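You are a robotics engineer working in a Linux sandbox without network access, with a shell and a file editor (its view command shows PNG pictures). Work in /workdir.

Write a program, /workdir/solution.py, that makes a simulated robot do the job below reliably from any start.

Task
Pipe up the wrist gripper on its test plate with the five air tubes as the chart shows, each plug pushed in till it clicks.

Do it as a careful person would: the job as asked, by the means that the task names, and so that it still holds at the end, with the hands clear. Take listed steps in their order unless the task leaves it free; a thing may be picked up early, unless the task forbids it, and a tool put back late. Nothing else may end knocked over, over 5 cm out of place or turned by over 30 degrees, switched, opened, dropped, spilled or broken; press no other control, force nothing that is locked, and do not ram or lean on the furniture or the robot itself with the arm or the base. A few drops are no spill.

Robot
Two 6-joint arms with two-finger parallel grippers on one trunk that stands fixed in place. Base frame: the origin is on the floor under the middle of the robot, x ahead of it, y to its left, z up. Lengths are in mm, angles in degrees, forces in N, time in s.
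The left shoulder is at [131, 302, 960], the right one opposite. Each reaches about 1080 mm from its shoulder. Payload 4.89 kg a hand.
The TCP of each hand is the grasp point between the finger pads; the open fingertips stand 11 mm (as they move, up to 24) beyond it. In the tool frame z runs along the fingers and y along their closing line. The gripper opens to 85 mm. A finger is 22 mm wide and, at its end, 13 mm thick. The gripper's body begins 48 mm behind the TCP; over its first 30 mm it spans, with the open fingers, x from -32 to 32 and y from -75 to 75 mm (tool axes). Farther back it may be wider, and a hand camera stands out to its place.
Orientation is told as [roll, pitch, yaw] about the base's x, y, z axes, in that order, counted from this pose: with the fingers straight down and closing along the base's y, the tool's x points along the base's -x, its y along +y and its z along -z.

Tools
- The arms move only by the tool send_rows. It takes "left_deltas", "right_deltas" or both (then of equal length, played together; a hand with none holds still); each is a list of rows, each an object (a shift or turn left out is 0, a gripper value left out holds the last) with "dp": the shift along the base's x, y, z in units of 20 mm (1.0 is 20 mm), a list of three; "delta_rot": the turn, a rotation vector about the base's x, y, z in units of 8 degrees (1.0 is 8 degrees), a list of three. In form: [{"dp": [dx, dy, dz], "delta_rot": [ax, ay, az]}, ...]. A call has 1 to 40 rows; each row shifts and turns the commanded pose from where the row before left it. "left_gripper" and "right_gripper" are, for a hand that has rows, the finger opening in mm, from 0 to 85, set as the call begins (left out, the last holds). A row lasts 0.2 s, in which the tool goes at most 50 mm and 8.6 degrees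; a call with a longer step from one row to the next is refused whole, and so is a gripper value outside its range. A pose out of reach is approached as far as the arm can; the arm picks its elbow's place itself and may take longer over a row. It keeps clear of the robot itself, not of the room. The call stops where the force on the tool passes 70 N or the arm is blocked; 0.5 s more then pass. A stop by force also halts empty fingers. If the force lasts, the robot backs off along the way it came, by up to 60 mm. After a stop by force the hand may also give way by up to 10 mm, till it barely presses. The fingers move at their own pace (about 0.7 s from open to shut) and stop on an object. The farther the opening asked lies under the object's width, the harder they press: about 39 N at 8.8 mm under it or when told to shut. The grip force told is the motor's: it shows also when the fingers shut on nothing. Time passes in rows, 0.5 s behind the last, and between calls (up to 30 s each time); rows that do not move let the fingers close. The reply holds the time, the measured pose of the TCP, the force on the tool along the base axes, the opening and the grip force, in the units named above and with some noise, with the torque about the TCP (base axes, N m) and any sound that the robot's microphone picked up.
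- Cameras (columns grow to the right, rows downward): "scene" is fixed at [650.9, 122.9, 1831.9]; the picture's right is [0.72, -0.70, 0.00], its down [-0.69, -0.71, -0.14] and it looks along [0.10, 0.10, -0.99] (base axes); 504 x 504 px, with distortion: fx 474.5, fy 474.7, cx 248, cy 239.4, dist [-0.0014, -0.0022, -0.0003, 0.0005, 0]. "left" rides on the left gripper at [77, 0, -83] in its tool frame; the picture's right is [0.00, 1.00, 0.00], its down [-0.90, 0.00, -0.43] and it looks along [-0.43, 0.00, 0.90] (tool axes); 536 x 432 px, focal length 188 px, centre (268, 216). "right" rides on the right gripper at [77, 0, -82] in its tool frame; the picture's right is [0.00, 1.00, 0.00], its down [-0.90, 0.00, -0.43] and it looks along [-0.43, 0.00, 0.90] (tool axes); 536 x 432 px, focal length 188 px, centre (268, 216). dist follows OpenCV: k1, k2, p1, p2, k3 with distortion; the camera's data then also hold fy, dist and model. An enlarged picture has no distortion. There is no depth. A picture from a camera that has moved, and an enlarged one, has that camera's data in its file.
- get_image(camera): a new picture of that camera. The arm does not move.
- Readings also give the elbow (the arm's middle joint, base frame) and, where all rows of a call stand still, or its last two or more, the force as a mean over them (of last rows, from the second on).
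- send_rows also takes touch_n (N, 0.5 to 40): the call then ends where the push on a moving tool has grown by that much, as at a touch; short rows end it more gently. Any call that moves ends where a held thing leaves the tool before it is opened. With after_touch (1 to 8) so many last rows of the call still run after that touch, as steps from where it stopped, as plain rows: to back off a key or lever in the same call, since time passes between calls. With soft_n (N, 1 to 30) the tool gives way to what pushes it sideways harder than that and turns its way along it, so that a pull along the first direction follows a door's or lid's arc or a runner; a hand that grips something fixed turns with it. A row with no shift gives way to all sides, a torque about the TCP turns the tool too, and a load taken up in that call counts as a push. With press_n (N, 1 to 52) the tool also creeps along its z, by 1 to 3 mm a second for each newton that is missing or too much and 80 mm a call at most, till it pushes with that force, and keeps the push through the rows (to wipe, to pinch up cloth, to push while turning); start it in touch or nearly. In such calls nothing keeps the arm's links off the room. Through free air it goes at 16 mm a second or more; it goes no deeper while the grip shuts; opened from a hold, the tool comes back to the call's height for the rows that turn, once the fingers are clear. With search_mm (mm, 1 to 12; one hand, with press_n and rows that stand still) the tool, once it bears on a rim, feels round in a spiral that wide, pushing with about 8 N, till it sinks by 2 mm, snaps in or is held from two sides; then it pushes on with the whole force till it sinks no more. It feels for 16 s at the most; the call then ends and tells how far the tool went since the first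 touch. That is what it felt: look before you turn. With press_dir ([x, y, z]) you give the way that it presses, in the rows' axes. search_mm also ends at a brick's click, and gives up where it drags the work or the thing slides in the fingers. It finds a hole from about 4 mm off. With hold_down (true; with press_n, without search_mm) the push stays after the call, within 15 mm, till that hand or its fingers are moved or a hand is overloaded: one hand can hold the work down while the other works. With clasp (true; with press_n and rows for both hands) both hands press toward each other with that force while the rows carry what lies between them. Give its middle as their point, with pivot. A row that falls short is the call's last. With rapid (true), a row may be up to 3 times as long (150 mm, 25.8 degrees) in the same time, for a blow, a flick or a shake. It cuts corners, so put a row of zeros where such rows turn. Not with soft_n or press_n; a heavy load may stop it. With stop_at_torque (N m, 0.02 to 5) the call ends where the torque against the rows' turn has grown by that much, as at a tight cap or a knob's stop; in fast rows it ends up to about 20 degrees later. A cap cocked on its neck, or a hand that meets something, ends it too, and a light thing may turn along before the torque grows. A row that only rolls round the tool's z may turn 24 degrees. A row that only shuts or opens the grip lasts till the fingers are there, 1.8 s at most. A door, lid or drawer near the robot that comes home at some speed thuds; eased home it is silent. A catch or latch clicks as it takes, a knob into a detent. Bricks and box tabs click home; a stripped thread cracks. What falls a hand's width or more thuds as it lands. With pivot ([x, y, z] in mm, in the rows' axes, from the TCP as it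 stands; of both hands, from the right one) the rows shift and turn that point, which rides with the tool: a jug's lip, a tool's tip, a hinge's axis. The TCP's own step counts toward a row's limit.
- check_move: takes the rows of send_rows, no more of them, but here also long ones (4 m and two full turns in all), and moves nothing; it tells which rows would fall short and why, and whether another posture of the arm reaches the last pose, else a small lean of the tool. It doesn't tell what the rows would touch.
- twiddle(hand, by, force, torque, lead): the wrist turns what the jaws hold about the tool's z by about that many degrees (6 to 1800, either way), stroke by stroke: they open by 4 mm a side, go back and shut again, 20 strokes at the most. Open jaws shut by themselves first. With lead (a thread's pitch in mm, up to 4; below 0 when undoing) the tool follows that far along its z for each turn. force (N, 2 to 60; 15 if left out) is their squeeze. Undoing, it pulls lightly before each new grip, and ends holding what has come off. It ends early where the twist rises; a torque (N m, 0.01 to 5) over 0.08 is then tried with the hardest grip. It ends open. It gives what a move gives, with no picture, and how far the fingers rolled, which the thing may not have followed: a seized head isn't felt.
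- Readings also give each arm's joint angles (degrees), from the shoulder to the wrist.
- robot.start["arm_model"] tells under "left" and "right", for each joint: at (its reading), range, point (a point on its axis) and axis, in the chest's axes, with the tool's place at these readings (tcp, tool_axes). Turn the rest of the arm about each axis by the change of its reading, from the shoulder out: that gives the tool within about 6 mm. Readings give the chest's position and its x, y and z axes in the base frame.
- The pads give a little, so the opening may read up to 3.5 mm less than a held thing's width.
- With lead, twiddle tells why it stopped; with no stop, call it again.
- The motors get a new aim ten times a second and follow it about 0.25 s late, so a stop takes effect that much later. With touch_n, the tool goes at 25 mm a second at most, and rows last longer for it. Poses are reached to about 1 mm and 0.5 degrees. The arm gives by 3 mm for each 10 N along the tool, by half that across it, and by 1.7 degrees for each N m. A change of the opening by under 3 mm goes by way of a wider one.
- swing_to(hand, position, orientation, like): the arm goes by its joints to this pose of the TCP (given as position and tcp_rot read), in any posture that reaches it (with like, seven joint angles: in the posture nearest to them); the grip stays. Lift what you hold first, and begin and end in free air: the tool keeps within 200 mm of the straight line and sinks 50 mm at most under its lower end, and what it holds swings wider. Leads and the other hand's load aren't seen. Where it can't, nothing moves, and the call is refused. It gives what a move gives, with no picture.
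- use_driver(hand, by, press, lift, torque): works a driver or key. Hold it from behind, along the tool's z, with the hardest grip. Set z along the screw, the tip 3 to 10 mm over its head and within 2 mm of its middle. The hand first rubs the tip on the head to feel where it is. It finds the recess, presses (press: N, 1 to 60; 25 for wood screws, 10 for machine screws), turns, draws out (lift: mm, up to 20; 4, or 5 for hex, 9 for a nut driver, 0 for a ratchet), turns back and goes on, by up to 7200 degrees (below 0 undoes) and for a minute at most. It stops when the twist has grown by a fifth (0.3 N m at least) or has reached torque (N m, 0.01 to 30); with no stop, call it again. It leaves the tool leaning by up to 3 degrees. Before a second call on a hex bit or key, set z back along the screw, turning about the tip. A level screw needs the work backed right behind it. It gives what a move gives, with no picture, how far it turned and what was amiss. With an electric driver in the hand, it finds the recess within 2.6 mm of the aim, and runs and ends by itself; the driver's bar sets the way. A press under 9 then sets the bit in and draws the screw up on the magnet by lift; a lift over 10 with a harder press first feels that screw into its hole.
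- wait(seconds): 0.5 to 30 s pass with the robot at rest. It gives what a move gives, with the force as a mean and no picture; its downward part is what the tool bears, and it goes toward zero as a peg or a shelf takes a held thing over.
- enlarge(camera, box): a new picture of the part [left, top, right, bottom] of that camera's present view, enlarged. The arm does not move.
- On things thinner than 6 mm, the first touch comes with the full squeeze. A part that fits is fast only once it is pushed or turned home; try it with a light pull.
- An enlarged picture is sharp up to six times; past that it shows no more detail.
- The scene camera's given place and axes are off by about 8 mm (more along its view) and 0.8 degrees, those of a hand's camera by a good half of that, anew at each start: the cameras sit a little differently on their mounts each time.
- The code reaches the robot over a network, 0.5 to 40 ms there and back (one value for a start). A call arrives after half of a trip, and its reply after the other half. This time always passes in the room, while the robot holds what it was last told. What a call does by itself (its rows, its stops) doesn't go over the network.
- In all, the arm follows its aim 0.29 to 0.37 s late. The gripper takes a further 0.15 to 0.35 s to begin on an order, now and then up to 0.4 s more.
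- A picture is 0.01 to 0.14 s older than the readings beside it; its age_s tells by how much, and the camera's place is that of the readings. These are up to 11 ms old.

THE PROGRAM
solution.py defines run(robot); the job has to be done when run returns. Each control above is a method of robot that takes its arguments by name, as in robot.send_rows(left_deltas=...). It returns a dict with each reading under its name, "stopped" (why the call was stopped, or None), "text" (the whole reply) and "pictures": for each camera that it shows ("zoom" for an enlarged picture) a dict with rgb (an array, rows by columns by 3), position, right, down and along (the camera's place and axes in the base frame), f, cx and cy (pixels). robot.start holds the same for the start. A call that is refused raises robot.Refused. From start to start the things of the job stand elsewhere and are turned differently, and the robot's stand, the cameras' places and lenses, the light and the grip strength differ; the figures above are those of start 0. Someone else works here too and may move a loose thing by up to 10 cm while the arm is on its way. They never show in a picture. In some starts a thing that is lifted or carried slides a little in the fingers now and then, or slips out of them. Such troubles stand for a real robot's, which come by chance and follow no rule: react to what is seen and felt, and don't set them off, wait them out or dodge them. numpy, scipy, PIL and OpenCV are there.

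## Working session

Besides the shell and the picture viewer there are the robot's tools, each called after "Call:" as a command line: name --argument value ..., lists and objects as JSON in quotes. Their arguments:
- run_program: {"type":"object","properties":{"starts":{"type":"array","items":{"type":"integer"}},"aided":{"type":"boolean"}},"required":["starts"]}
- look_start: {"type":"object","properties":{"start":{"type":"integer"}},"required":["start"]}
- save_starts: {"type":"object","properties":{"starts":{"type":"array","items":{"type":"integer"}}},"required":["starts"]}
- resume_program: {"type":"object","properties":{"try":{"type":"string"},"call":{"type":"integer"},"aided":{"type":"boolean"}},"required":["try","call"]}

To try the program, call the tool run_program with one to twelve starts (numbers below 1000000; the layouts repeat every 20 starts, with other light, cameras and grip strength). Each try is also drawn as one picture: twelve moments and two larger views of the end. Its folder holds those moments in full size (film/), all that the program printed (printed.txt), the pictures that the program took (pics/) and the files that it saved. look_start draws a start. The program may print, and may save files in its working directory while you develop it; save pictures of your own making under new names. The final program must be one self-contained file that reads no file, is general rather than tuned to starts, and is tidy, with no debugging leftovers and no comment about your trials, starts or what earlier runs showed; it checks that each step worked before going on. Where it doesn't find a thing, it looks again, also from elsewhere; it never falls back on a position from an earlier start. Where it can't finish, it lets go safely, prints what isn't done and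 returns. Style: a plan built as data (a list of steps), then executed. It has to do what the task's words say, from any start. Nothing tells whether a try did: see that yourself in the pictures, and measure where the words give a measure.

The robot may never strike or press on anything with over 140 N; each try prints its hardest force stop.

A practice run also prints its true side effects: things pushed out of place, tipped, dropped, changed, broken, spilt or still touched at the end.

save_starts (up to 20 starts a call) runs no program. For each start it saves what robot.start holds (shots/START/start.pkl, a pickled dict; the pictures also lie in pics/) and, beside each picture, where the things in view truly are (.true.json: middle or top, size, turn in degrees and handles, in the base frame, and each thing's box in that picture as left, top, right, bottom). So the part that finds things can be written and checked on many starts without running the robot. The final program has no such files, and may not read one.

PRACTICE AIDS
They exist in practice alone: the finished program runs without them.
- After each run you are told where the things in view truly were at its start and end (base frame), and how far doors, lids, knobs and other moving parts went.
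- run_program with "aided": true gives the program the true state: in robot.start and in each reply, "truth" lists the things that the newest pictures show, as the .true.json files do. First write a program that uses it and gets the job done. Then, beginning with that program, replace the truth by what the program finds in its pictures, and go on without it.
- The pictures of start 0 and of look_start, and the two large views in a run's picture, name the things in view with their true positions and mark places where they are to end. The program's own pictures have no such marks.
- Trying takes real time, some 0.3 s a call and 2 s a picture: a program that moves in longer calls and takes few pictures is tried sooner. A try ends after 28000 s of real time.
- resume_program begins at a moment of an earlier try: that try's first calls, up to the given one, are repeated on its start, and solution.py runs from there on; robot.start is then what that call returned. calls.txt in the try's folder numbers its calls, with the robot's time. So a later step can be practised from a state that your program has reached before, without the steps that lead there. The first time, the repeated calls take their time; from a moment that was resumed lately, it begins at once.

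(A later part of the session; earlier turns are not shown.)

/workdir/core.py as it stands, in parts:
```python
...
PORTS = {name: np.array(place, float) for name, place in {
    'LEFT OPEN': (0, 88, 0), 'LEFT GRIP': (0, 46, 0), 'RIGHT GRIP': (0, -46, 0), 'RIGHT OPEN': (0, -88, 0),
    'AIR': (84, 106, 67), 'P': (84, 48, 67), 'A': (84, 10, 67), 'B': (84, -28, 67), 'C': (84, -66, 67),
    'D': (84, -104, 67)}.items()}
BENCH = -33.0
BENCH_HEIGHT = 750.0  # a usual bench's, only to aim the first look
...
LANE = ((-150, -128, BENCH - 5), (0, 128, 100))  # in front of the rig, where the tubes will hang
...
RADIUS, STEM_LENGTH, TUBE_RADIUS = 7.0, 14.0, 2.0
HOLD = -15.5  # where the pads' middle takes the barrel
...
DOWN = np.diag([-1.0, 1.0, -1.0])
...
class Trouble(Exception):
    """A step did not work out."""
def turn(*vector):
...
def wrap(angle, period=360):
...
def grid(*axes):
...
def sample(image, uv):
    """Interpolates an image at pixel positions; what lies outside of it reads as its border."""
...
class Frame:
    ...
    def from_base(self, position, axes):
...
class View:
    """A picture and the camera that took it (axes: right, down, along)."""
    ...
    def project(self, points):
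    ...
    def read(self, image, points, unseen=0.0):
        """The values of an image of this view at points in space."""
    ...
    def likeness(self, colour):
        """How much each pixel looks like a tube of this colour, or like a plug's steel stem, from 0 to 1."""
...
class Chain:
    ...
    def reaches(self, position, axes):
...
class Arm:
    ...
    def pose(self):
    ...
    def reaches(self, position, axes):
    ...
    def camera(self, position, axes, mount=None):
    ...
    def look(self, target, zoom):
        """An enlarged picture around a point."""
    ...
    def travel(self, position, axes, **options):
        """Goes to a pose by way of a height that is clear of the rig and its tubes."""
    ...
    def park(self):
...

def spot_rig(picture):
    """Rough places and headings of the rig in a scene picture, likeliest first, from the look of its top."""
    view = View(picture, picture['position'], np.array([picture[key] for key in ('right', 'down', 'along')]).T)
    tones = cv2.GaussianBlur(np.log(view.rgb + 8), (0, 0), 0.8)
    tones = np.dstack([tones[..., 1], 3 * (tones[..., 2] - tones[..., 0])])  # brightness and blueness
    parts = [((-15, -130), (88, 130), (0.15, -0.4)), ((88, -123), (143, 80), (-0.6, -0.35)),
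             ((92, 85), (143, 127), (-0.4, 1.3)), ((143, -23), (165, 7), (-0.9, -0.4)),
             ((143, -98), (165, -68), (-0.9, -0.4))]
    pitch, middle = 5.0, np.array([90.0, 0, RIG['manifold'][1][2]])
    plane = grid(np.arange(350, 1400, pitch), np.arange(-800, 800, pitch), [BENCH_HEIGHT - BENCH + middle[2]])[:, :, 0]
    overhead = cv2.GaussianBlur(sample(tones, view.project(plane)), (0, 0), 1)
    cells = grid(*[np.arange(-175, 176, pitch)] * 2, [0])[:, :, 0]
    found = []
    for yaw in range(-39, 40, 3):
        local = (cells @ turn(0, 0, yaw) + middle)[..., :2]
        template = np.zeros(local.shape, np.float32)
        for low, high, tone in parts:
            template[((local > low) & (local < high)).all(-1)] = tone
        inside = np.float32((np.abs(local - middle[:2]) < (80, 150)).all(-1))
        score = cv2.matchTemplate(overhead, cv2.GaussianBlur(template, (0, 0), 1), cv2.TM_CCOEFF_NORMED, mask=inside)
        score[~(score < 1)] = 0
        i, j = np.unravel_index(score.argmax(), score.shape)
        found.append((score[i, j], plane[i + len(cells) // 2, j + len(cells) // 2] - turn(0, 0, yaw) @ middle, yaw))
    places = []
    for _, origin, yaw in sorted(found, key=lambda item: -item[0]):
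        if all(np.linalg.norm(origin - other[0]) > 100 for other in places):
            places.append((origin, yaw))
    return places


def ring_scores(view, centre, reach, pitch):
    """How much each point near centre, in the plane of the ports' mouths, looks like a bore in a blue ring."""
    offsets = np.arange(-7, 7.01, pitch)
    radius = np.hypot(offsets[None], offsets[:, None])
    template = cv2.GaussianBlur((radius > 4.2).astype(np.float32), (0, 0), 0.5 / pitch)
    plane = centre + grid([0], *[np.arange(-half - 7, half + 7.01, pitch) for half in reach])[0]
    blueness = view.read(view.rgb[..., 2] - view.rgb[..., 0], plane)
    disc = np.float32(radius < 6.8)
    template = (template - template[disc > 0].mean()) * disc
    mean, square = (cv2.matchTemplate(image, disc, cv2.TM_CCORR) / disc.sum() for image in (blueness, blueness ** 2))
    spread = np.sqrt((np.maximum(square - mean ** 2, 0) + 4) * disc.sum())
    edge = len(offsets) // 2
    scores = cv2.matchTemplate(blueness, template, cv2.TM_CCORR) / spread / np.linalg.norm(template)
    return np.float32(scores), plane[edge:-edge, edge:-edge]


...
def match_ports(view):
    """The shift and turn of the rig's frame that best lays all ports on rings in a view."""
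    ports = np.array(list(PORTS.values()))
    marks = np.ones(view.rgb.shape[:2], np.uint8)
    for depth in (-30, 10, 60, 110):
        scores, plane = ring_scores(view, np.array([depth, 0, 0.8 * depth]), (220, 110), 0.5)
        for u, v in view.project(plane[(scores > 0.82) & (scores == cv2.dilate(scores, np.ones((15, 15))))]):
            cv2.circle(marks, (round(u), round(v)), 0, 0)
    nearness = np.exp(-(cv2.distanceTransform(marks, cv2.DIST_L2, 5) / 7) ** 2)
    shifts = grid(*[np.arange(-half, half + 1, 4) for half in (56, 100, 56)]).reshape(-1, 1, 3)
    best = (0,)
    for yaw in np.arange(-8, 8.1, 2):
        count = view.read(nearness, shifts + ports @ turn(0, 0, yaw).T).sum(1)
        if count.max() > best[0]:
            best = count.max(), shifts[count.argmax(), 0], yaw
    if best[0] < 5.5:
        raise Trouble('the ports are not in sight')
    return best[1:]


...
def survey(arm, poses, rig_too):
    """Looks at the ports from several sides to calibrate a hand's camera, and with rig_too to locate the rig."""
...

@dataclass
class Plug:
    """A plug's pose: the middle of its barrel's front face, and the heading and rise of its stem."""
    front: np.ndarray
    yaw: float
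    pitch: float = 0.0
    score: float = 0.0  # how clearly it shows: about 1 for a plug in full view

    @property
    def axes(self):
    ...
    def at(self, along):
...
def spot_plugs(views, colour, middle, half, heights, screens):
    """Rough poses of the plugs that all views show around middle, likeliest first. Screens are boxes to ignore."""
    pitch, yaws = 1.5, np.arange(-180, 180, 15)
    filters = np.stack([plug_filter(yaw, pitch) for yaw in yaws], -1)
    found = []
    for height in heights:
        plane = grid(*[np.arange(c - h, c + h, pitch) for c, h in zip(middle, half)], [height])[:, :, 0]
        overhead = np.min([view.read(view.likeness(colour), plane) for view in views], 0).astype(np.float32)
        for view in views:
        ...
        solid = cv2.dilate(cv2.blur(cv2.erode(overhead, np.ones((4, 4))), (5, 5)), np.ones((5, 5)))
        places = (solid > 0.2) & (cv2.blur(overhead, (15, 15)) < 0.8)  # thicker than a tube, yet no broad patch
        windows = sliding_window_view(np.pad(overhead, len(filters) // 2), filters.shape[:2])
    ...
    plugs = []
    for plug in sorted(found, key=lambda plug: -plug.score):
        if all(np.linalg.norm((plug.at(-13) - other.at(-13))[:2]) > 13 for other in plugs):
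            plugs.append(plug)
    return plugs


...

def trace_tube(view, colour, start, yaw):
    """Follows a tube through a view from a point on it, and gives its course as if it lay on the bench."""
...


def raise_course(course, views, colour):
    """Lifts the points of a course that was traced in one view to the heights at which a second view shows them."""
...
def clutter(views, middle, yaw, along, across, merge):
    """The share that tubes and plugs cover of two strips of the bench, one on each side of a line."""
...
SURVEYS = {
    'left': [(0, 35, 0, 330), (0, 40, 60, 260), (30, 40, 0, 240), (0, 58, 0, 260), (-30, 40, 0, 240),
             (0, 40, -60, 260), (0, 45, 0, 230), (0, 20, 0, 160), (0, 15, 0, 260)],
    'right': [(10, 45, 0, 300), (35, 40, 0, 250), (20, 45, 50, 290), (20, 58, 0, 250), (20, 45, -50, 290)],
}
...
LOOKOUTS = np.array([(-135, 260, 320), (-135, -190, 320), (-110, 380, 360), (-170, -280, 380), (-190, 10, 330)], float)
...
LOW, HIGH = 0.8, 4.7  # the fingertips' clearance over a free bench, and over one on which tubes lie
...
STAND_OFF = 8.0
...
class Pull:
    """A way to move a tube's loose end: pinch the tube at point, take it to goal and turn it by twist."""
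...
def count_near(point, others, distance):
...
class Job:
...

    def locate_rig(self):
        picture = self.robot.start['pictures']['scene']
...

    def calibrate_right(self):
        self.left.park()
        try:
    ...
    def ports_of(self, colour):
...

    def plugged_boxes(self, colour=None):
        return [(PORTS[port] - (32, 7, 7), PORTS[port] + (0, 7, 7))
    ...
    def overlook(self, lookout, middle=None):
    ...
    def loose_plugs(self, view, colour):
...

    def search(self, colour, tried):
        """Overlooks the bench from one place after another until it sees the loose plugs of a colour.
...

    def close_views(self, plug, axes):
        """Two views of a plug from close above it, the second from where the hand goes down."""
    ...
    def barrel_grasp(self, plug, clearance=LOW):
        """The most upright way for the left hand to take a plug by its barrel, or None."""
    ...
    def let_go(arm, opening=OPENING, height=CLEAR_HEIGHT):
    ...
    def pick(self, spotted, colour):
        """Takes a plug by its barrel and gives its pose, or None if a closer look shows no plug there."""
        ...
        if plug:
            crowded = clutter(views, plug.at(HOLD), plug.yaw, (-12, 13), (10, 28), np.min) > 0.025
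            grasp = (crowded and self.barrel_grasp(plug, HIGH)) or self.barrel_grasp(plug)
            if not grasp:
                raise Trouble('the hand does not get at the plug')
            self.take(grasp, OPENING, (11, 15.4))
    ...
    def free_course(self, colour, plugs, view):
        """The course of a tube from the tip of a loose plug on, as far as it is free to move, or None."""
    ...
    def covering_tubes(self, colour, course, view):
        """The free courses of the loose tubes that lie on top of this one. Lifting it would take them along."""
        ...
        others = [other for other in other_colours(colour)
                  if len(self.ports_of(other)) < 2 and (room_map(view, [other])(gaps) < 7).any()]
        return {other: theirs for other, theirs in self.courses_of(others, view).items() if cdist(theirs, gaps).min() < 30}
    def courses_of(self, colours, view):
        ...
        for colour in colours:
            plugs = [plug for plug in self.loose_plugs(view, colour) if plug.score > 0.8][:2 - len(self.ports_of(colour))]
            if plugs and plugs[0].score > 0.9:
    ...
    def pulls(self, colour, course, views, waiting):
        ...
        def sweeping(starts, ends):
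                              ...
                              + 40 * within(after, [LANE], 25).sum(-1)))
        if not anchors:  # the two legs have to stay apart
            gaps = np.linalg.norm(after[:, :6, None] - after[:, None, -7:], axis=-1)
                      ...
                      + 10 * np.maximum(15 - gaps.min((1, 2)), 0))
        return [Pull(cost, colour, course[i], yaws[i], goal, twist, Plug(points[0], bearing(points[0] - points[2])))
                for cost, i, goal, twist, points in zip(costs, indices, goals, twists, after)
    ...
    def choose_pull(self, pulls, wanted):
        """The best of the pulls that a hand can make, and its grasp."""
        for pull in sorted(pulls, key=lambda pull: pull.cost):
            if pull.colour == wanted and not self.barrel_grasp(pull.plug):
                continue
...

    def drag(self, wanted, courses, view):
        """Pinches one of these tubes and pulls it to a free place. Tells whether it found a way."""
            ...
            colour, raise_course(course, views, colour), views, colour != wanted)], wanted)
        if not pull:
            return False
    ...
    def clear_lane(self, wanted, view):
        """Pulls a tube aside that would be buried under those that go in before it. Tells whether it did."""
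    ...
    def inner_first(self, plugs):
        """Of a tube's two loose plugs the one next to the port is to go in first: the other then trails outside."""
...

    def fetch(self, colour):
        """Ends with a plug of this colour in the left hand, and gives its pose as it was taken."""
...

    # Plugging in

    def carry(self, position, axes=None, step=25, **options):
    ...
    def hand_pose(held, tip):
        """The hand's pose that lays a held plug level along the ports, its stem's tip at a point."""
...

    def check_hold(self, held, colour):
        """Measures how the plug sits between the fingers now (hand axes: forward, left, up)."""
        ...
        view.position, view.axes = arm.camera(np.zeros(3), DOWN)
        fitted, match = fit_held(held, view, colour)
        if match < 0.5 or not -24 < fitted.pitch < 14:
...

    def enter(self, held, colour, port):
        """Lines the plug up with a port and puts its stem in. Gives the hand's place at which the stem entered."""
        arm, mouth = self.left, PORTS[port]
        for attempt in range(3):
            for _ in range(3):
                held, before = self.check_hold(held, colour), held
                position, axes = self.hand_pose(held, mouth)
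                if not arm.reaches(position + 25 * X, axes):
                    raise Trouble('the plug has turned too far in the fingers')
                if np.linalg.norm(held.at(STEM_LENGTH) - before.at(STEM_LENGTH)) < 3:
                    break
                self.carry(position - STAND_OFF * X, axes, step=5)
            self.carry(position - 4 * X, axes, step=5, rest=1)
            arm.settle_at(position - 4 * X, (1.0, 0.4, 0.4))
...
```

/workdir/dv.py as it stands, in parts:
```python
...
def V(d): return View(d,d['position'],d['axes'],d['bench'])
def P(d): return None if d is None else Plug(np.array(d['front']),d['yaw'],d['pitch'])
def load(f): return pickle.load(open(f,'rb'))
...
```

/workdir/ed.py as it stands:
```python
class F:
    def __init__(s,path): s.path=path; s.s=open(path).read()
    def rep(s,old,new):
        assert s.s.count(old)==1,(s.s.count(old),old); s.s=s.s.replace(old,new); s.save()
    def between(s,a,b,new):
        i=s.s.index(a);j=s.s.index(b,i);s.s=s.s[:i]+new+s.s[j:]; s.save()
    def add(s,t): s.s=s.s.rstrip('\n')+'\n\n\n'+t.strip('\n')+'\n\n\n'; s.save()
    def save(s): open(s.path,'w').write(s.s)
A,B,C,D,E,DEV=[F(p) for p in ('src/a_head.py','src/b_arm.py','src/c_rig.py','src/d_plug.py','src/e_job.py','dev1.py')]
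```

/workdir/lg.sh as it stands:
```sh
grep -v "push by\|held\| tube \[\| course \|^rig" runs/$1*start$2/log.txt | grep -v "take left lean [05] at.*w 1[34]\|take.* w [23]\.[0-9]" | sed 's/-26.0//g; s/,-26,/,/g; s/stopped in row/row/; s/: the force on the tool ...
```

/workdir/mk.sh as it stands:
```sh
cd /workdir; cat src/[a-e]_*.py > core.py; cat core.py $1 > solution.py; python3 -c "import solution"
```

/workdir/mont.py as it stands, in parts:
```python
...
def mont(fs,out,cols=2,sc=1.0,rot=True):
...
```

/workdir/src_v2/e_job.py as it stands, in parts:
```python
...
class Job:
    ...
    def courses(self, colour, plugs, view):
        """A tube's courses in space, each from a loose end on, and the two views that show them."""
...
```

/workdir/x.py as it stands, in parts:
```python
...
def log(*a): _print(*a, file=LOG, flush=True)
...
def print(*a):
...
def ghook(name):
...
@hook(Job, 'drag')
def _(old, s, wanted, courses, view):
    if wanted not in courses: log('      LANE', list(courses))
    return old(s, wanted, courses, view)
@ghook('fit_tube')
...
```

```bash
cd /workdir; sh lg.sh 024 27 170; sh lg.sh 024 24 170; python3 - <<'EOF'
from dv import *
ims=[]
for s in (22,24):
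    for v in range(4):
        im=cv2.imread(f'runs/024_start{s}/v{v}.png')[...,::-1].copy();im=cv2.resize(im,(400,322),interpolation=cv2.INTER_AREA);cv2.putText(im,f'{s} v{v}',(2,12),0,0.4,(255,0,255));ims.append(im)
mont(ims,'v/a.png',4,1,rot=False)
EOF
```

```text
yellow RIGHT OPEN t 50.9 call 33
 1 over (82,206,y-15,s1.04) (75,169,y-15,s1.03) | true (78,209,y-7) (74,171,y-7)
 pull 879 yellow left cost 120 [-56. 228.9 -31. ] -> [-173.6 65.5] twist 21 plug (-52,164,y41)
 4 over (-36,115,y30,s0.95) (-56,122,y30,s0.86) (-48,100,y0,s0.72) | true (-52,122,y26) (-41,112,y29)
 pull 897 yellow left cost 82 [-163.8 74.2 -29. ] -> [-126.4 -85.7] twist 22 plug (-89,54,y78)
 7 over (-71,30,y60,s0.86) | true (-74,25,y65) (-60,20,y66)
 8 over (-56,23,y60,s0.84) (-75,33,y90,s0.82) | true (-74,25,y65) (-60,20,y66)
 9 close (-74.5,24.8,) y66 p0.0 | true (-74.3,24.5,-26.1) y65 p0.0 crowd 0.382
 STOP 136.1 call 85 row 5 (left hand)
 take left lean 0 at [-80.8 10.6 -4.7] err [0.4 0.3 8.6] w 20.5 slack 1.0
!! Taking the yellow tube: the fingers met something on the way down.
 10 over (-61,29,y75,s0.84) | true (-74,25,y65) (-60,20,y66)
 11 over (-56,21,y60,s0.90) (-70,30,y60,s0.89) | true (-74,25,y65) (-60,20,y66)
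 12 close (-60.4,20.0,) y67 p0.0 | true (-60.4,19.6,-26.1) y66 p0.0 crowd 0.351
 STOP 157.0 call 101 row 5 (left hand)
 take left lean 0 at [-66.4 5.7 -4.7] err [ 0.2 -0.6 9.2] w 20.4 slack 1.0
!! Taking the yellow tube: the fingers met something on the way down.
 13 over (-61,30,y75,s0.85) | true (-74,25,y65) (-60,20,y66)
 14 over (-56,20,y60,s0.90) (-71,29,y60,s0.89) | true (-74,25,y65) (-60,20,y66)
 pull 0 None
 16 over (-56,23,y60,s0.84) (-70,31,y60,s0.80) | true (-74,25,y65) (-60,20,y66)
 17 over (-56,21,y60,s0.91) (-68,31,y60,s0.86) | true (-74,25,y65) (-60,20,y66)
 18 over | true (-74,25,y65) (-60,20,y66)
 19 over (-56,23,y60,s0.81) | true (-74,25,y65) (-60,20,y66)
 20 over (-56,22,y60,s0.90) (-70,30,y60,s0.86) | true (-74,25,y65) (-60,20,y66)
!! yellow RIGHT OPEN no yellow plug could be taken
yellow RIGHT OPEN t 50.2 call 33
 1 over (142,220,y15,s1.09) (135,256,y15,s1.06) | true (133,255,y10) (140,218,y10)
 2 close (139.9,217.4,) y10 p0.0 | true (140.0,217.8,-26.1) y10 p0.0 crowd 0.000
red RIGHT GRIP t 96.3 call 62
 4 over (-38,291,y0,s0.86) | true (-40,303,y-8) (-45,289,y-6)
 5 over | true (-40,303,y-8) (-45,289,y-6)
 6 close (-44.7,289.2,) y-6 p0.0 | true (-45.0,289.3,-26.1) y-6 p0.0 crowd 0.331
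 STOP 114.1 call 76 row 5 (left hand)
 take left lean 0 at [-60.1 290.9 -4.7] err [0.5 0.9 8.7] w 19.9 slack 1.0
!! Taking the red tube: the fingers met something on the way down.
 7 over (-36,292,y0,s0.86) | true (-40,303,y-8) (-45,289,y-6)
 8 over | true (-40,303,y-8) (-45,289,y-6)
 9 over (-35,298,y-15,s0.87) | true (-40,303,y-8) (-45,289,y-6)
 10 over | true (-40,303,y-8) (-45,289,y-6)
 11 over (-34,306,y0,s0.92) (-38,290,y0,s0.79) | true (-40,303,y-8) (-45,289,y-6)
 12 close (-39.7,302.5,) y-8 p0.0 | true (-40.0,303.1,-26.1) y-8 p0.0 crowd 0.334
 STOP 143.3 call 98 row 5 (left hand)
 take left lean 0 at [-55. 304.7 -4.7] err [-0. -0.2 9. ] w 20.5 slack 1.0
!! Taking the red tube: the fingers met something on the way down.
 13 over (-33,297,y-15,s0.86) (-46,290,y0,s0.81) | true (-40,303,y-8) (-44,289,y-6)
 14 over | true (-40,303,y-8) (-44,289,y-6)
 15 over (-35,298,y-15,s0.88) (-48,291,y0,s0.81) | true (-40,303,y-8) (-44,289,y-6)
 16 over | true (-40,303,y-8) (-44,289,y-6)
 17 over (-36,307,y0,s0.93) (-38,291,y0,s0.82) | true (-40,303,y-8) (-44,289,y-6)
 pull 786 red left cost 1036 [-90.4 308.6 -27. ] -> [-69.6 365.3] twist -1 plug (-7,362,y-4)
 20 over (-41,283,y-15,s1.12) (-20,359,y0,s1.01) | true (-19,356,y-8) (-38,285,y-12)
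 21 close (-38.6,283.9,) y-12 p0.0 | true (-38.1,284.5,-26.1) y-12 p0.0 crowd 0.000
yellow B t 219.2 call 151
 23 over (11,167,y45,s1.14) | true (10,166,y46)
 pull 851 yellow left cost 12 [-38.8 116.5 -31. ] -> [-54.6 196.4] twist 4 plug (-8,255,y63)
 26 over (-17,218,y60,s1.14) | true (-18,220,y64)
 27 close (-17.6,220.1,) y64 p0.0 | true (-18.3,220.4,-26.1) y64 p0.0 crowd 0.001
 29 over (-82,207,y60,s1.16) | true (-81,208,y58)
 30 close (-80.5,207.9,) y59 p0.0 | true (-80.6,207.9,-26.1) y58 p0.0 crowd 0.000
```

View /workdir/v/a.png

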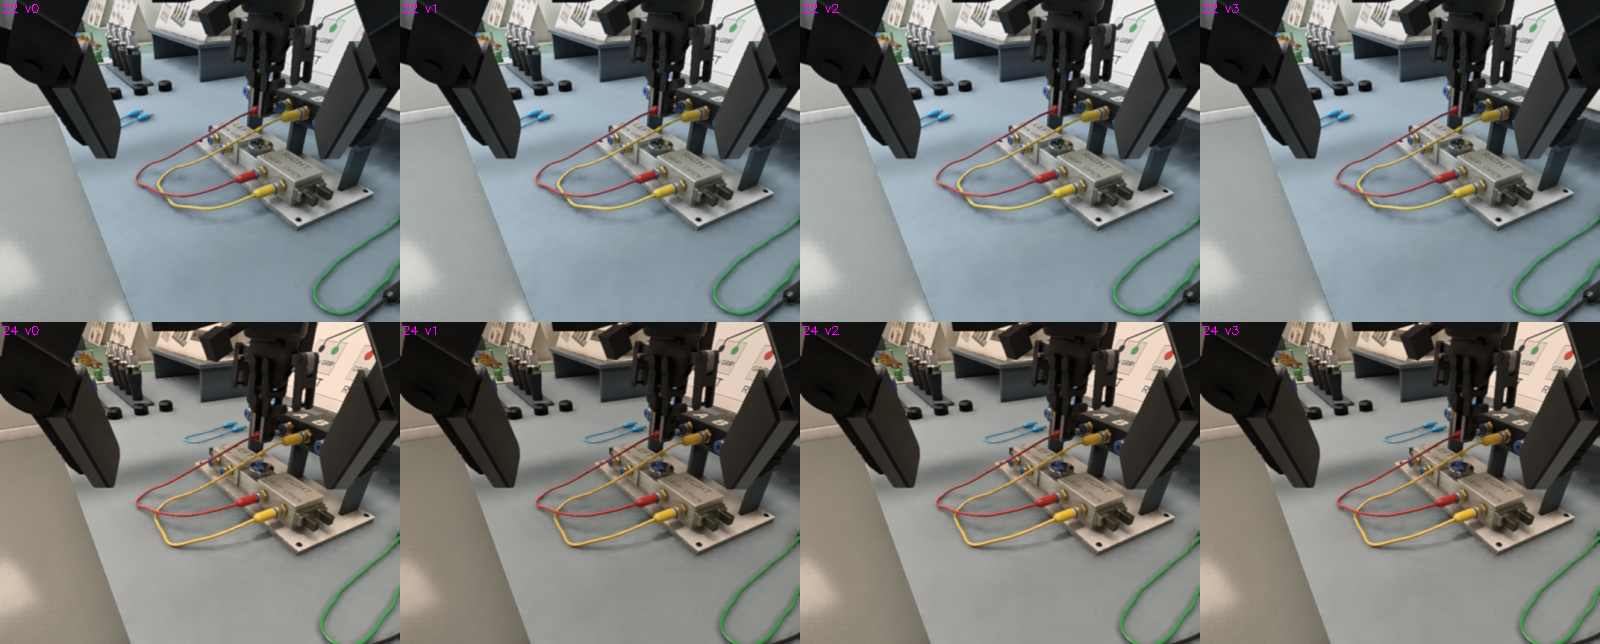

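```bash
cd /workdir && cp -r src src_v3 && cat w5.py w6.py && python3 top2.py 024/27:1,2,4,5,7,15 024/24:4,18
```

```text
from dv import *
class Fake: pass
r=Fake();r.start=load('shots/0/start.pkl');job=Job(r);job.frame.origin=np.array([816,180,773.]);job.arms.append(job.right)
if __name__=='__main__':
  for port in PORTS:
    out=[]
    for tilt in (-8,-4,-2,0,2,4,8):
        held=Plug(turn(0,tilt,0)@np.array([15.5,0,0])+[0,0,-17.5],0,-tilt);p,a=job.hand_pose(held,PORTS[port])
        m=max([-99]+[x for x in range(-20,80,5) if job.left.reaches(p+x*X,a)]);out.append(m)
    print(port,out)
  d=load('runs/014_start20/079_course.pkl');job.entered=d['entered'];c=d['courses'][0];print(c[:24].round(0).tolist())
  yaws=bearing(np.gradient(c,axis=0))
  for i in range(1,22): print(i,round(yaws[i]),bool(job.tube_grasp(job.left,c[i],yaws[i])),end=' | ')
  pulls=sorted(job.pulls('blue',c,[V(v) for v in d['views']]),key=lambda p:p.cost)
  for p in pulls[:8]: print(round(p.cost),p.point,p.goal,round(p.twist),fmt(p.plug),bool(job.tube_grasp(job.left,p.point,p.yaw)),bool(job.barrel_grasp(p.plug,leans=(0,8))))
from w5 import *
import time
ims=[]
for a in sys.argv[1:]:
    r,n=a.split(':');f=glob.glob(f'runs/{r.replace("/","*start")}/{int(n):03d}_*.pkl')[0];d=load(f);job.entered=d['entered'];colour=d['colour'];t=time.time()
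    views=[V(v) for v in d.get('views',[d.get('view')]*2)];view=views[0]
    plugs=job.inner_first(job.loose_plugs(view,colour)[:2-len(job.ports_of(colour))]);course=job.free_course(colour,plugs,view)
    cs={colour:course,**job.covering_tubes(colour,course,view)}
    cs={k:raise_course(c,views,k) if 'views' in d else c for k,c in cs.items()}
    p,g=job.choose_pull([p for k,c in cs.items() for p in job.pulls(k,c,views,k!=colour)],colour)
    print(a,list(cs),p and (p.colour,g.arm.name,round(p.cost),p.point,p.goal[:2],round(p.twist),fmt(p.plug)),round(time.time()-t,1))
    y=view.position[1];im=topview(view,yr=(y-320,y+320),xr=(-270,230),res=1.6,tag=a);px=lambda p:(int((y+320-p[1])/1.6),int((230-p[0])/1.6))
    if p:
        c=cs[p.colour];i=np.linalg.norm(c-p.point,axis=1).argmin()
        for q in after_pulls(c,[PORTS[k]-30*X for k in job.ports_of(p.colour)],np.array([i]),(p.goal-p.point)[None],np.array([p.twist]))[0]: cv2.circle(im,px(q),1,(255,0,255))
        cv2.arrowedLine(im,px(p.point),px(p.goal),(255,255,255),1)
    ims.append(im)
mont(ims,'v/a.png',4,1,rot=False)
```

View /workdir/v/a.png

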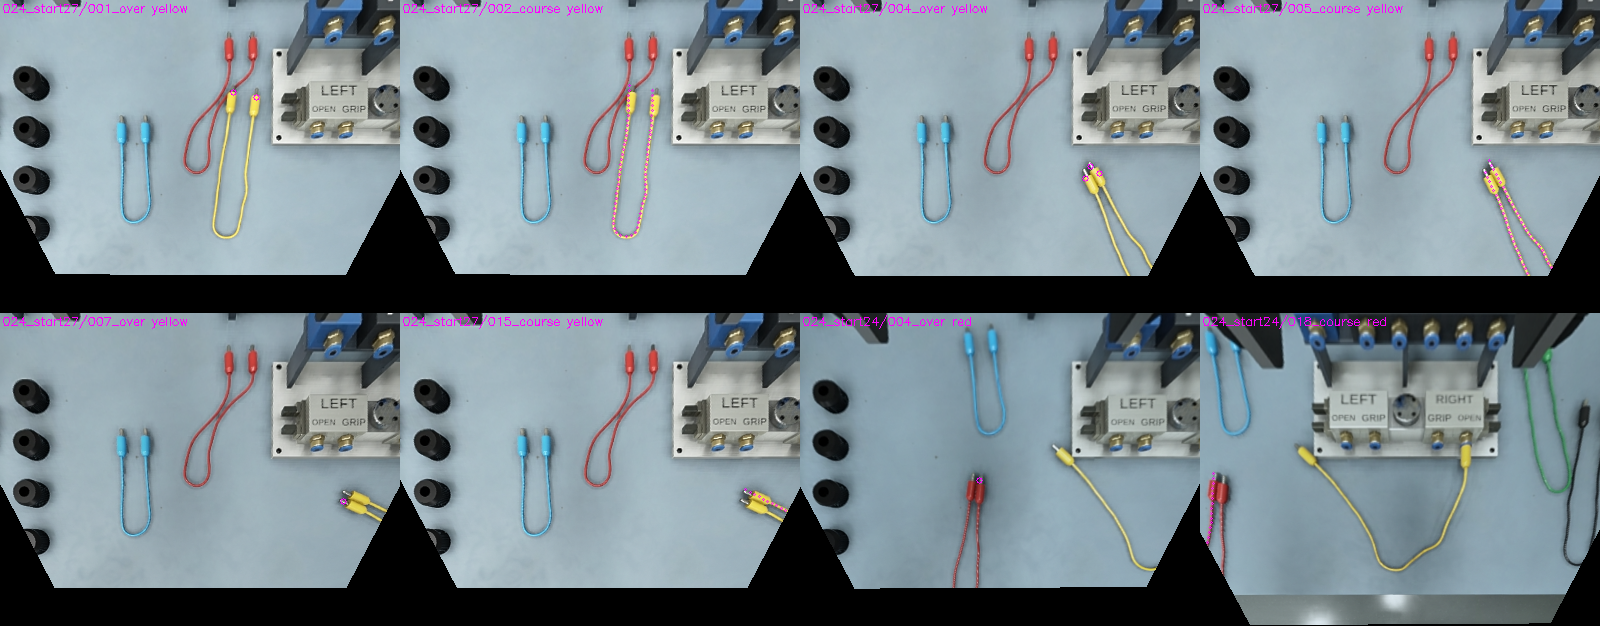

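```bash
cd /workdir && python3 - <<'EOF'
from ed import *
C.between("def spot_rig(picture):", "def ring_scores", '''# Spots on and before the rig (their x, y and z values), with their brightness and blueness against the bench.
LOOKS = [
    (np.linspace(24, 62, 4), np.r_[-105:-28:6j, 28:105:6j], 17, (0.3, -0.4)),
    ([4, 40, 75], [-138, 138], -25, (0.3, -0.4)),
    ([108, 122, 137], np.linspace(-115, 75, 12), 83, (-0.6, -0.35)),
    ([108, 116, 130, 137], np.linspace(90, 122, 5), 83, (-0.4, 1.3)),
    ([150, 160], [-90, -76, -15, 0], 80, (-0.9, -0.4)),
    ([-45, -25], np.linspace(-130, 130, 12), BENCH, (0, 0)),
]


def spot_rig(picture):
    """The rough place and heading of the rig (base frame), from the look of its top in a picture."""
    view = View(picture, picture['position'], np.array([picture[key] for key in ('right', 'down', 'along')]).T)
    tones = cv2.GaussianBlur(np.log(view.rgb + 8), (0, 0), 0.8)
    tones = np.dstack([tones[..., 1], 3 * (tones[..., 2] - tones[..., 0])])
    spots, expected = map(np.array, zip(*[(spot, tone) for xs, ys, z, tone in LOOKS
                                          for spot in grid(xs, ys, [z]).reshape(-1, 3)]))
    expected = np.float32(expected - expected.mean(0))
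    pitch, best = 6, (0,)
    origins = grid(np.arange(400, 1300, pitch), np.arange(-700, 700, pitch), [BENCH_HEIGHT - BENCH])[:, :, 0]
    layers = {z: cv2.GaussianBlur(sample(tones, view.project(origins + z * Z)), (0, 0), 1) for z in set(spots[:, 2])}
    for yaw in range(-39, 40, 3):
        offsets = np.round(spots @ turn(0, 0, yaw).T / pitch).astype(int)
        seen = np.array([np.roll(layers[z], -offset[:2], (0, 1)) for z, offset in zip(spots[:, 2], offsets)])
        seen -= seen.mean(0)
        spread = np.sqrt(np.einsum('nijc,nijc->ij', seen, seen) + 0.02 * len(spots))
        scores = np.einsum('nijc,nc->ij', seen, expected) / spread / np.linalg.norm(expected)
        if scores.max() > best[0]:
            best = scores.max(), origins.reshape(-1, 3)[scores.argmax()], yaw
    if best[0] < 0.8:
        raise Trouble('the picture does not show it')
    return best[1], turn(0, 0, best[2])


''')
C.rep("np.exp(-(cv2.distanceTransform(marks, cv2.DIST_L2, 5) / 7) ** 2)", "np.exp(-(cv2.distanceTransform(marks, cv2.DIST_L2, 5).clip(0, 50) / 7) ** 2)")
D.rep("cv2.blur(overhead, (15, 15)) < 0.8", "cv2.blur(overhead, (25, 25)) < 0.8")
D.rep("other.at(-13))[:2]) > 13 for", "other.at(-13))[:2]) > 11 for")
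E.between("    def locate_rig(self):", "    def calibrate_right", '''    def wide_pictures(self):
        """One picture of the bench after another, first from the scene camera and then from the left hand."""
        yield self.robot.start['pictures']['scene']
        self.left.park()
        yield self.robot.get_image(camera='scene')['pictures']['scene']
        for side in (150, 0, 300, -150):
            self.left.travel(*self.frame.from_base(self.left.chest + (720, side, 190), DOWN), rest=2)
            yield self.robot.get_image(camera='left')['pictures']['left']

    def locate_rig(self):
        self.right.park()
        for picture in self.wide_pictures():
            try:
                self.frame.origin, self.frame.axes = spot_rig(picture)
                self.left.mount = np.zeros(6)
                return survey(self.left, SURVEYS['left'], rig_too=True)
            except Trouble as trouble:
                print(f'Looking for the rig: {trouble}.')
        raise Trouble('the rig was not found')

''')
E.between("    def search(self, colour, tried):", "    def close_views", '''    def sight(self, colour, lookout, phantoms):
        """The likeliest loose plugs of a colour, as seen from a lookout. Each phantom counts against its place."""
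        view = self.overlook(lookout)
        ranks = [(plug.score - 0.2 * count_near(plug.front, phantoms, 15), plug)
                 for plug in self.loose_plugs(view, colour)]
        ranks = sorted((rank for rank in ranks if rank[0] > 0.5), key=lambda rank: -rank[0])
        return Sighting(ranks[0][0] if ranks else 0, [plug for _, plug in ranks[:self.loose_ends(colour)]], view)

    def search(self, colour, phantoms):
        """Overlooks the bench from one place after another until a tube shows, and then from right above it."""
        side, best = self.last_seen.get(colour, LOOKOUTS[0])[1], Sighting(-1, [], None)
        for count, lookout in enumerate([*sorted(LOOKOUTS[:2], key=lambda place: abs(place[1] - side)), *LOOKOUTS[2:]]):
            best = max(best, self.sight(colour, lookout, phantoms), key=lambda sighting: sighting.score)
            if best.score > (0.5 if count else 0.9):
                self.last_seen[colour] = best.plugs[0].front
                above = np.clip(best.plugs[0].at(-100), LOOKOUTS[1], LOOKOUTS[0])
                if abs(above[1] - best.view.position[1]) > 150:
                    return max(self.sight(colour, above, phantoms), best, key=lambda sighting: sighting.score > 0)
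                break
        return best

''')
E.rep('''@dataclass
class Grasp:''', '''@dataclass
class Sighting:
    score: float
    plugs: list
    view: View


@dataclass
class Grasp:''')
E.rep('''    def plugged_boxes(self''', '''    def loose_ends(self, colour):
        return 2 - len(self.ports_of(colour))

    def plugged_boxes(self''')
E.rep('''            crowded = clutter(views, plug.at(HOLD), plug.yaw, (-12, 13), (10, 28), np.min) > 0.025
            grasp = (crowded and self.barrel_grasp(plug, HIGH)) or self.barrel_grasp(plug)
            if not grasp:
''', '''            crowding = clutter(views, plug.at(HOLD), plug.yaw, (-12, 13), (10, 28), np.min)
            grasp = (crowding > 0.025 and self.barrel_grasp(plug, HIGH)) or self.barrel_grasp(plug)
            if not grasp or crowding > 0.28:
''')
E.rep("if len(self.ports_of(other)) < 2 and (room_map", "if self.loose_ends(other) and (room_map")
E.rep("if plug.score > 0.8][:2 - len(self.ports_of(colour))]", "if plug.score > 0.8][:self.loose_ends(colour)]")
E.between("        if not anchors:  # the two legs have to stay apart", "        return [Pull(", '''        if not anchors:  # the two legs have to stay apart, and can't pass through each other
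            gaps = np.linalg.norm(after[:, :6, None] - after[:, None, -7:], axis=-1)
            crossed = np.cross(after[:, 0] - after[:, 2], after[:, -2] - barrel)[:, 2] * wrap(np.diff(yaws)).sum() > 0
            costs += (sweeping(before[:, 1], after[:, -1]) + 8 * np.maximum(42 - gaps[:, 1].min(-1), 0)
                      + 10 * np.maximum(15 - gaps.min((1, 2)), 0) + 300 * crossed)
''')
E.between("    def drag(self, wanted, courses, view):", "        if not pull:", '''    def drag(self, wanted, courses, view, surcharge=lambda pull: 0):
        """Pinches one of these tubes and pulls it to a free place. Tells whether it found a way."""
        middle = np.concatenate(list(courses.values()))[:, 1].mean()
        views = [view, self.overlook(view.position - np.copysign(130, view.position[1]) * Y, middle)]
        pulls = [pull for colour, course in courses.items()
                 for pull in self.pulls(colour, raise_course(course, views, colour), views, colour != wanted)]
        pull, grasp = self.choose_pull(sorted(pulls, key=lambda pull: pull.cost + surcharge(pull)), wanted)
''')
E.rep('''        """The best of the pulls that a hand can make, and its grasp."""
        for pull in sorted(pulls, key=lambda pull: pull.cost):
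''', '''        """The first of the pulls that a hand can make, and its grasp."""
        for pull in pulls:
''')
E.between("    def fetch(self, colour):", "    # Plugging in", '''    def takeable(self, plugs, tried, choosy):
        """Those of a tube's loose plugs that the hand should get at where they lie."""
        if choosy and len(plugs) == 2:
            plugs = plugs[:1] if np.linalg.norm(plugs[0].at(HOLD) - plugs[1].at(HOLD)) > 25 else []
        return [plug for plug in plugs if self.barrel_grasp(plug) and not count_near(plug.front, tried, 20)]

    def untangle(self, colour, plugs, view, stuck, choosy):
        """Makes a pull if a tube is stuck where it lies, or if another one covers it. Tells whether it did."""
        def surcharge(pull):  # it is best to lift the upper tube off, close to the crossing
            if pull.colour == colour:
                return 0 if stuck else 150
            crossing = course[cdist(course, covering[pull.colour]).min(1).argmin()]
            return 1.5 * max(np.linalg.norm(pull.point - crossing) - 60, 0)

        course = self.free_course(colour, plugs, view)
        if course is None:
            return False
        covering = self.covering_tubes(colour, course, view) if choosy else {}
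        return bool(covering or stuck) and self.drag(colour, {colour: course, **covering}, view, surcharge)

    def fetch(self, colour):
        """Ends with a plug of this colour in the left hand, and gives its pose as it was taken."""
        tried, phantoms = [], []  # places at which no plug could be taken, and at which there was none
        for attempt in range(14):
            sighting, choosy = self.search(colour, phantoms), attempt < 5
            plugs = self.inner_first(sighting.plugs)
            options = self.takeable(plugs, tried, choosy)
            try:
                if attempt < 3 and self.clear_lane(colour, sighting.view):
                    tried = []
                elif self.untangle(colour, options or plugs, sighting.view, not options, choosy):
                    tried = []
                elif options:
                    tried.append(options[0].front)
                    plug = self.pick(options[0], colour)
                    if plug:
                        return plug
                    phantoms.append(options[0].front)
                elif plugs:
                    tried, phantoms = [], phantoms + [plug.front for plug in plugs]
                else:
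                    break
            except Trouble as trouble:
                print(f'Taking the {colour} tube: {trouble}.')
                self.let_go(self.left)
        raise Trouble(f'no {colour} plug could be taken')

''')
E.between("    def check_hold(self, held, colour):", "        fitted, match = fit_held", '''    def hold_view(self, held):
        """A close view of the plug between the fingers, in the hand's axes: forward, left, up."""
        arm = self.left
        view = arm.look(arm.pose[0] + arm.pose[1] @ DOWN @ held.at(-6), 6)
        view.position, view.axes = arm.camera(np.zeros(3), DOWN)
        return view

    @staticmethod
    def check_hold(view, held, colour):
        """Measures how the plug sits between the fingers now."""
''')
E.rep('''    def enter(self, held, colour, port):
        """Lines the plug up with a port and puts its stem in. Gives the hand's place at which the stem entered."""
        arm, mouth = self.left, PORTS[port]
        for attempt in range(3):
            for _ in range(3):
                held, before = self.check_hold(held, colour), held
                position, axes = self.hand_pose(held, mouth)
                if not arm.reaches(position + 25 * X, axes):
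                    raise Trouble('the plug has turned too far in the fingers')
                if np.linalg.norm(held.at(STEM_LENGTH) - before.at(STEM_LENGTH)) < 3:
                    break
                self.carry(position - STAND_OFF * X, axes, step=5)
''', '''    def line_up(self, held, colour, port):
        """Holds the plug before a port, with no tube caught under its stem. Gives its pose between the fingers."""
        ducked = False
        for _ in range(4):
            view = self.hold_view(held)
            held, before = self.check_hold(view, held, colour), held
            position, axes = self.hand_pose(held, PORTS[port] - STAND_OFF * X)
            if not self.left.reaches(position + (STAND_OFF + 25) * X, axes):
                raise Trouble('the plug has turned too far in the fingers')
            if not ducked and is_snagged(view, held, colour):  # backing off lets that tube spring up over the plug
                for offset in ((-40, 0, 0), (-40, 0, -8), (0, 0, -8)):
                    self.carry(position + offset, axes, step=8)
                ducked = True
            elif np.linalg.norm(held.at(STEM_LENGTH) - before.at(STEM_LENGTH)) < 3:
                break
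            self.carry(position, axes, step=5)
        return held

    def enter(self, held, colour, port):
        """Puts the plug's stem into a port. Gives the hand's place at which the stem entered."""
        arm = self.left
        for attempt in range(3):
            held = self.line_up(held, colour, port)
            position, axes = self.hand_pose(held, PORTS[port])
''')
D.rep('''def trace_tube(''', '''def is_snagged(view, plug, colour):
    """Whether another tube shows beside the stem of a held plug, where the barrel would pinch it."""
    beside = plug.front + grid(np.arange(1, 24), np.r_[-9:-3.5:8j, 3.5:9:8j], [-5]).reshape(-1, 3) @ plug.axes.T
    return any(view.read(view.likeness(other), beside).mean() > 0.025
               for other in ('red', 'yellow', 'green') if other != colour)


def trace_tube(''')
DEV.rep('''def _(old, s, wanted, courses, view):
    if wanted not in courses: log('      LANE', list(courses))
    return old(s, wanted, courses, view)''', '''def _(old, s, wanted, courses, *a):
    if wanted not in courses: log('      LANE', list(courses))
    return old(s, wanted, courses, *a)
@ghook('is_snagged')
def _(old, *a):
    r = old(*a)
    if r: log('      SNAG')
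    return r''')
EOF
sh mk.sh; cat > tr.py <<'EOF'
from dv import *
rows=[]
for f in sorted(glob.glob('runs/01[89]_*/*_held.pkl')+glob.glob('runs/0[2-9]*/*_held.pkl')):
    d=load(f);v=V(d['view']);h=P(d['est']);colour=d['colour']
    pts=h.front+grid(np.arange(1, 24), np.r_[-9:-3.5:8j, 3.5:9:8j], [-5]).reshape(-1,3)@h.axes.T
    s={c:v.read(v.likeness(c),pts).mean() for c in ('red','yellow','green') if c!=colour};c=max(s,key=s.get)
    rows.append((s[c],c,f,v,pts))
rows.sort(key=lambda r:-r[0]);print(len(rows),[(round(float(r[0]),3),r[1]) for r in rows[:30]])
ims=[]
for s,c,f,v,pts in rows[:12]:
    im=v.rgb.astype(np.uint8).copy();cv2.polylines(im,[cv2.convexHull(np.int32(v.project(pts)))],True,(255,0,255));im=cv2.resize(im[::-1,::-1],(268,216),interpolation=cv2.INTER_AREA);cv2.putText(im,f[5:-9]+' %.3f'%s,(2,210),0,0.4,(255,0,255));ims.append(im)
mont(ims,'v/a.png',6,1,rot=False)
EOF
python3 tr.py
```

```text
181 [(0.06, 'red'), (0.012, 'yellow'), (0.008, 'yellow'), (0.008, 'yellow'), (0.007, 'yellow'), (0.007, 'yellow'), (0.006, 'yellow'), (0.006, 'yellow'), (0.006, 'yellow'), (0.006, 'yellow'), (0.005, 'yellow'), (0.004, 'yellow'), (0.004, 'yellow'), (0.003, 'yellow'), (0.003, 'yellow'), (0.002, 'yellow'), (0.002, 'yellow'), (0.002, 'yellow'), (0.002, 'yellow'), (0.002, 'yellow'), (0.002, 'yellow'), (0.002, 'yellow'), (0.001, 'yellow'), (0.001, 'yellow'), (0.001, 'yellow'), (0.001, 'yellow'), (0.001, 'yellow'), (0.001, 'yellow'), (0.001, 'yellow'), (0.001, 'yellow')]
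```

View /workdir/v/a.png

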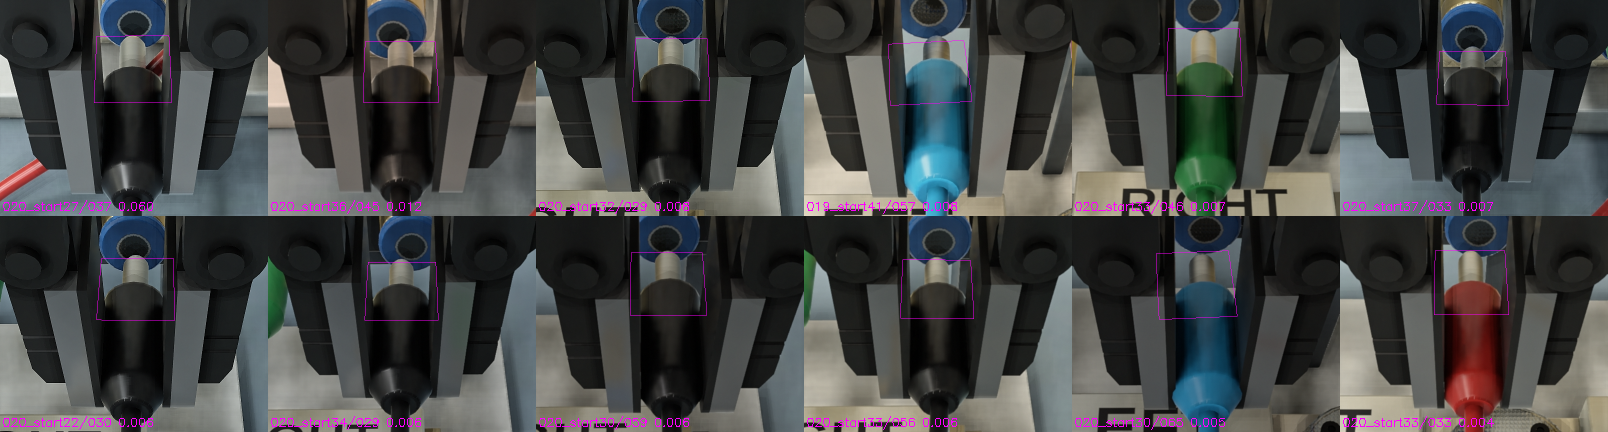

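```bash
cd /workdir && sed -i 's/p,g=job.choose_pull(\[p for k,c in cs.items() for p in job.pulls(k,c,views,k!=colour)\],colour)/p,g=job.choose_pull(sorted([p for k,c in cs.items() for p in job.pulls(k,c,views,k!=colour)],key=lambda p:p.cost),colour)/' w6.py && ls runs/020_start25/*course* && python3 w6.py 024/27:2 024/27:2 024/27:5 024/27:5 024/24:18 020/25:13 020/33:9 020/36:14
```

```text
runs/020_start25/002_course.pkl
runs/020_start25/003_course.pkl
runs/020_start25/008_course.pkl
runs/020_start25/015_course.pkl
runs/020_start25/016_course.pkl
runs/020_start25/019_course.pkl
runs/020_start25/020_course.pkl
runs/020_start25/023_course.pkl
runs/020_start25/026_course.pkl
runs/020_start25/027_course.pkl
024/27:2 ['yellow'] ('yellow', 'left', 154, array([ -8.3, 181.8, -31. ]), array([-152.6,  167.6]), -6, '(-49.4,129.0,-26.0) y-17 p0.0') 1.9
024/27:2 ['yellow'] ('yellow', 'left', 129, array([ -8.3, 181.8, -31. ]), array([-147.8,   89.6]), 49, '(-47.5,145.1,-26.0) y34 p0.0') 1.9
024/27:5 ['yellow'] ('yellow', 'left', 84, array([-166.9,   32.6,  -31. ]), array([-100.8, -146.6]), 16, '(-46.1,7.6,-26.0) y72 p0.0') 1.3
024/27:5 ['yellow'] ('yellow', 'left', 83, array([-166.9,   32.6,  -31. ]), array([-108.5, -150.8]), 10, '(-43.2,-0.4,-26.0) y67 p0.0') 1.3
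024/24:18 ['red'] ('red', 'left', 179, array([-146.4,  294. ,  -31. ]), array([-104.2,  138.9]), 45, '(-33.0,223.9,-26.0) y50 p0.0') 0.9
020/25:13 ['red', 'yellow'] ('yellow', 'left', 199, array([-148.6,   82.8,  -31. ]), array([-42. , -29.5]), 16, '(-40.4,230.3,-26.0) y-164 p0.0') 3.2
020/33:9 ['red', 'blue'] ('red', 'left', 100, array([-33. , 282.3, -31. ]), array([127.1, 383.4]), -43, '(-17.6,195.5,-26.0) y-77 p0.0') 2.7
020/36:14 ['red'] ('red', 'left', 92, array([-104.3,  331.2,  -31. ]), array([-179. ,  263.2]), -1, '(-21.9,289.2,-26.0) y11 p0.0') 1.9
```

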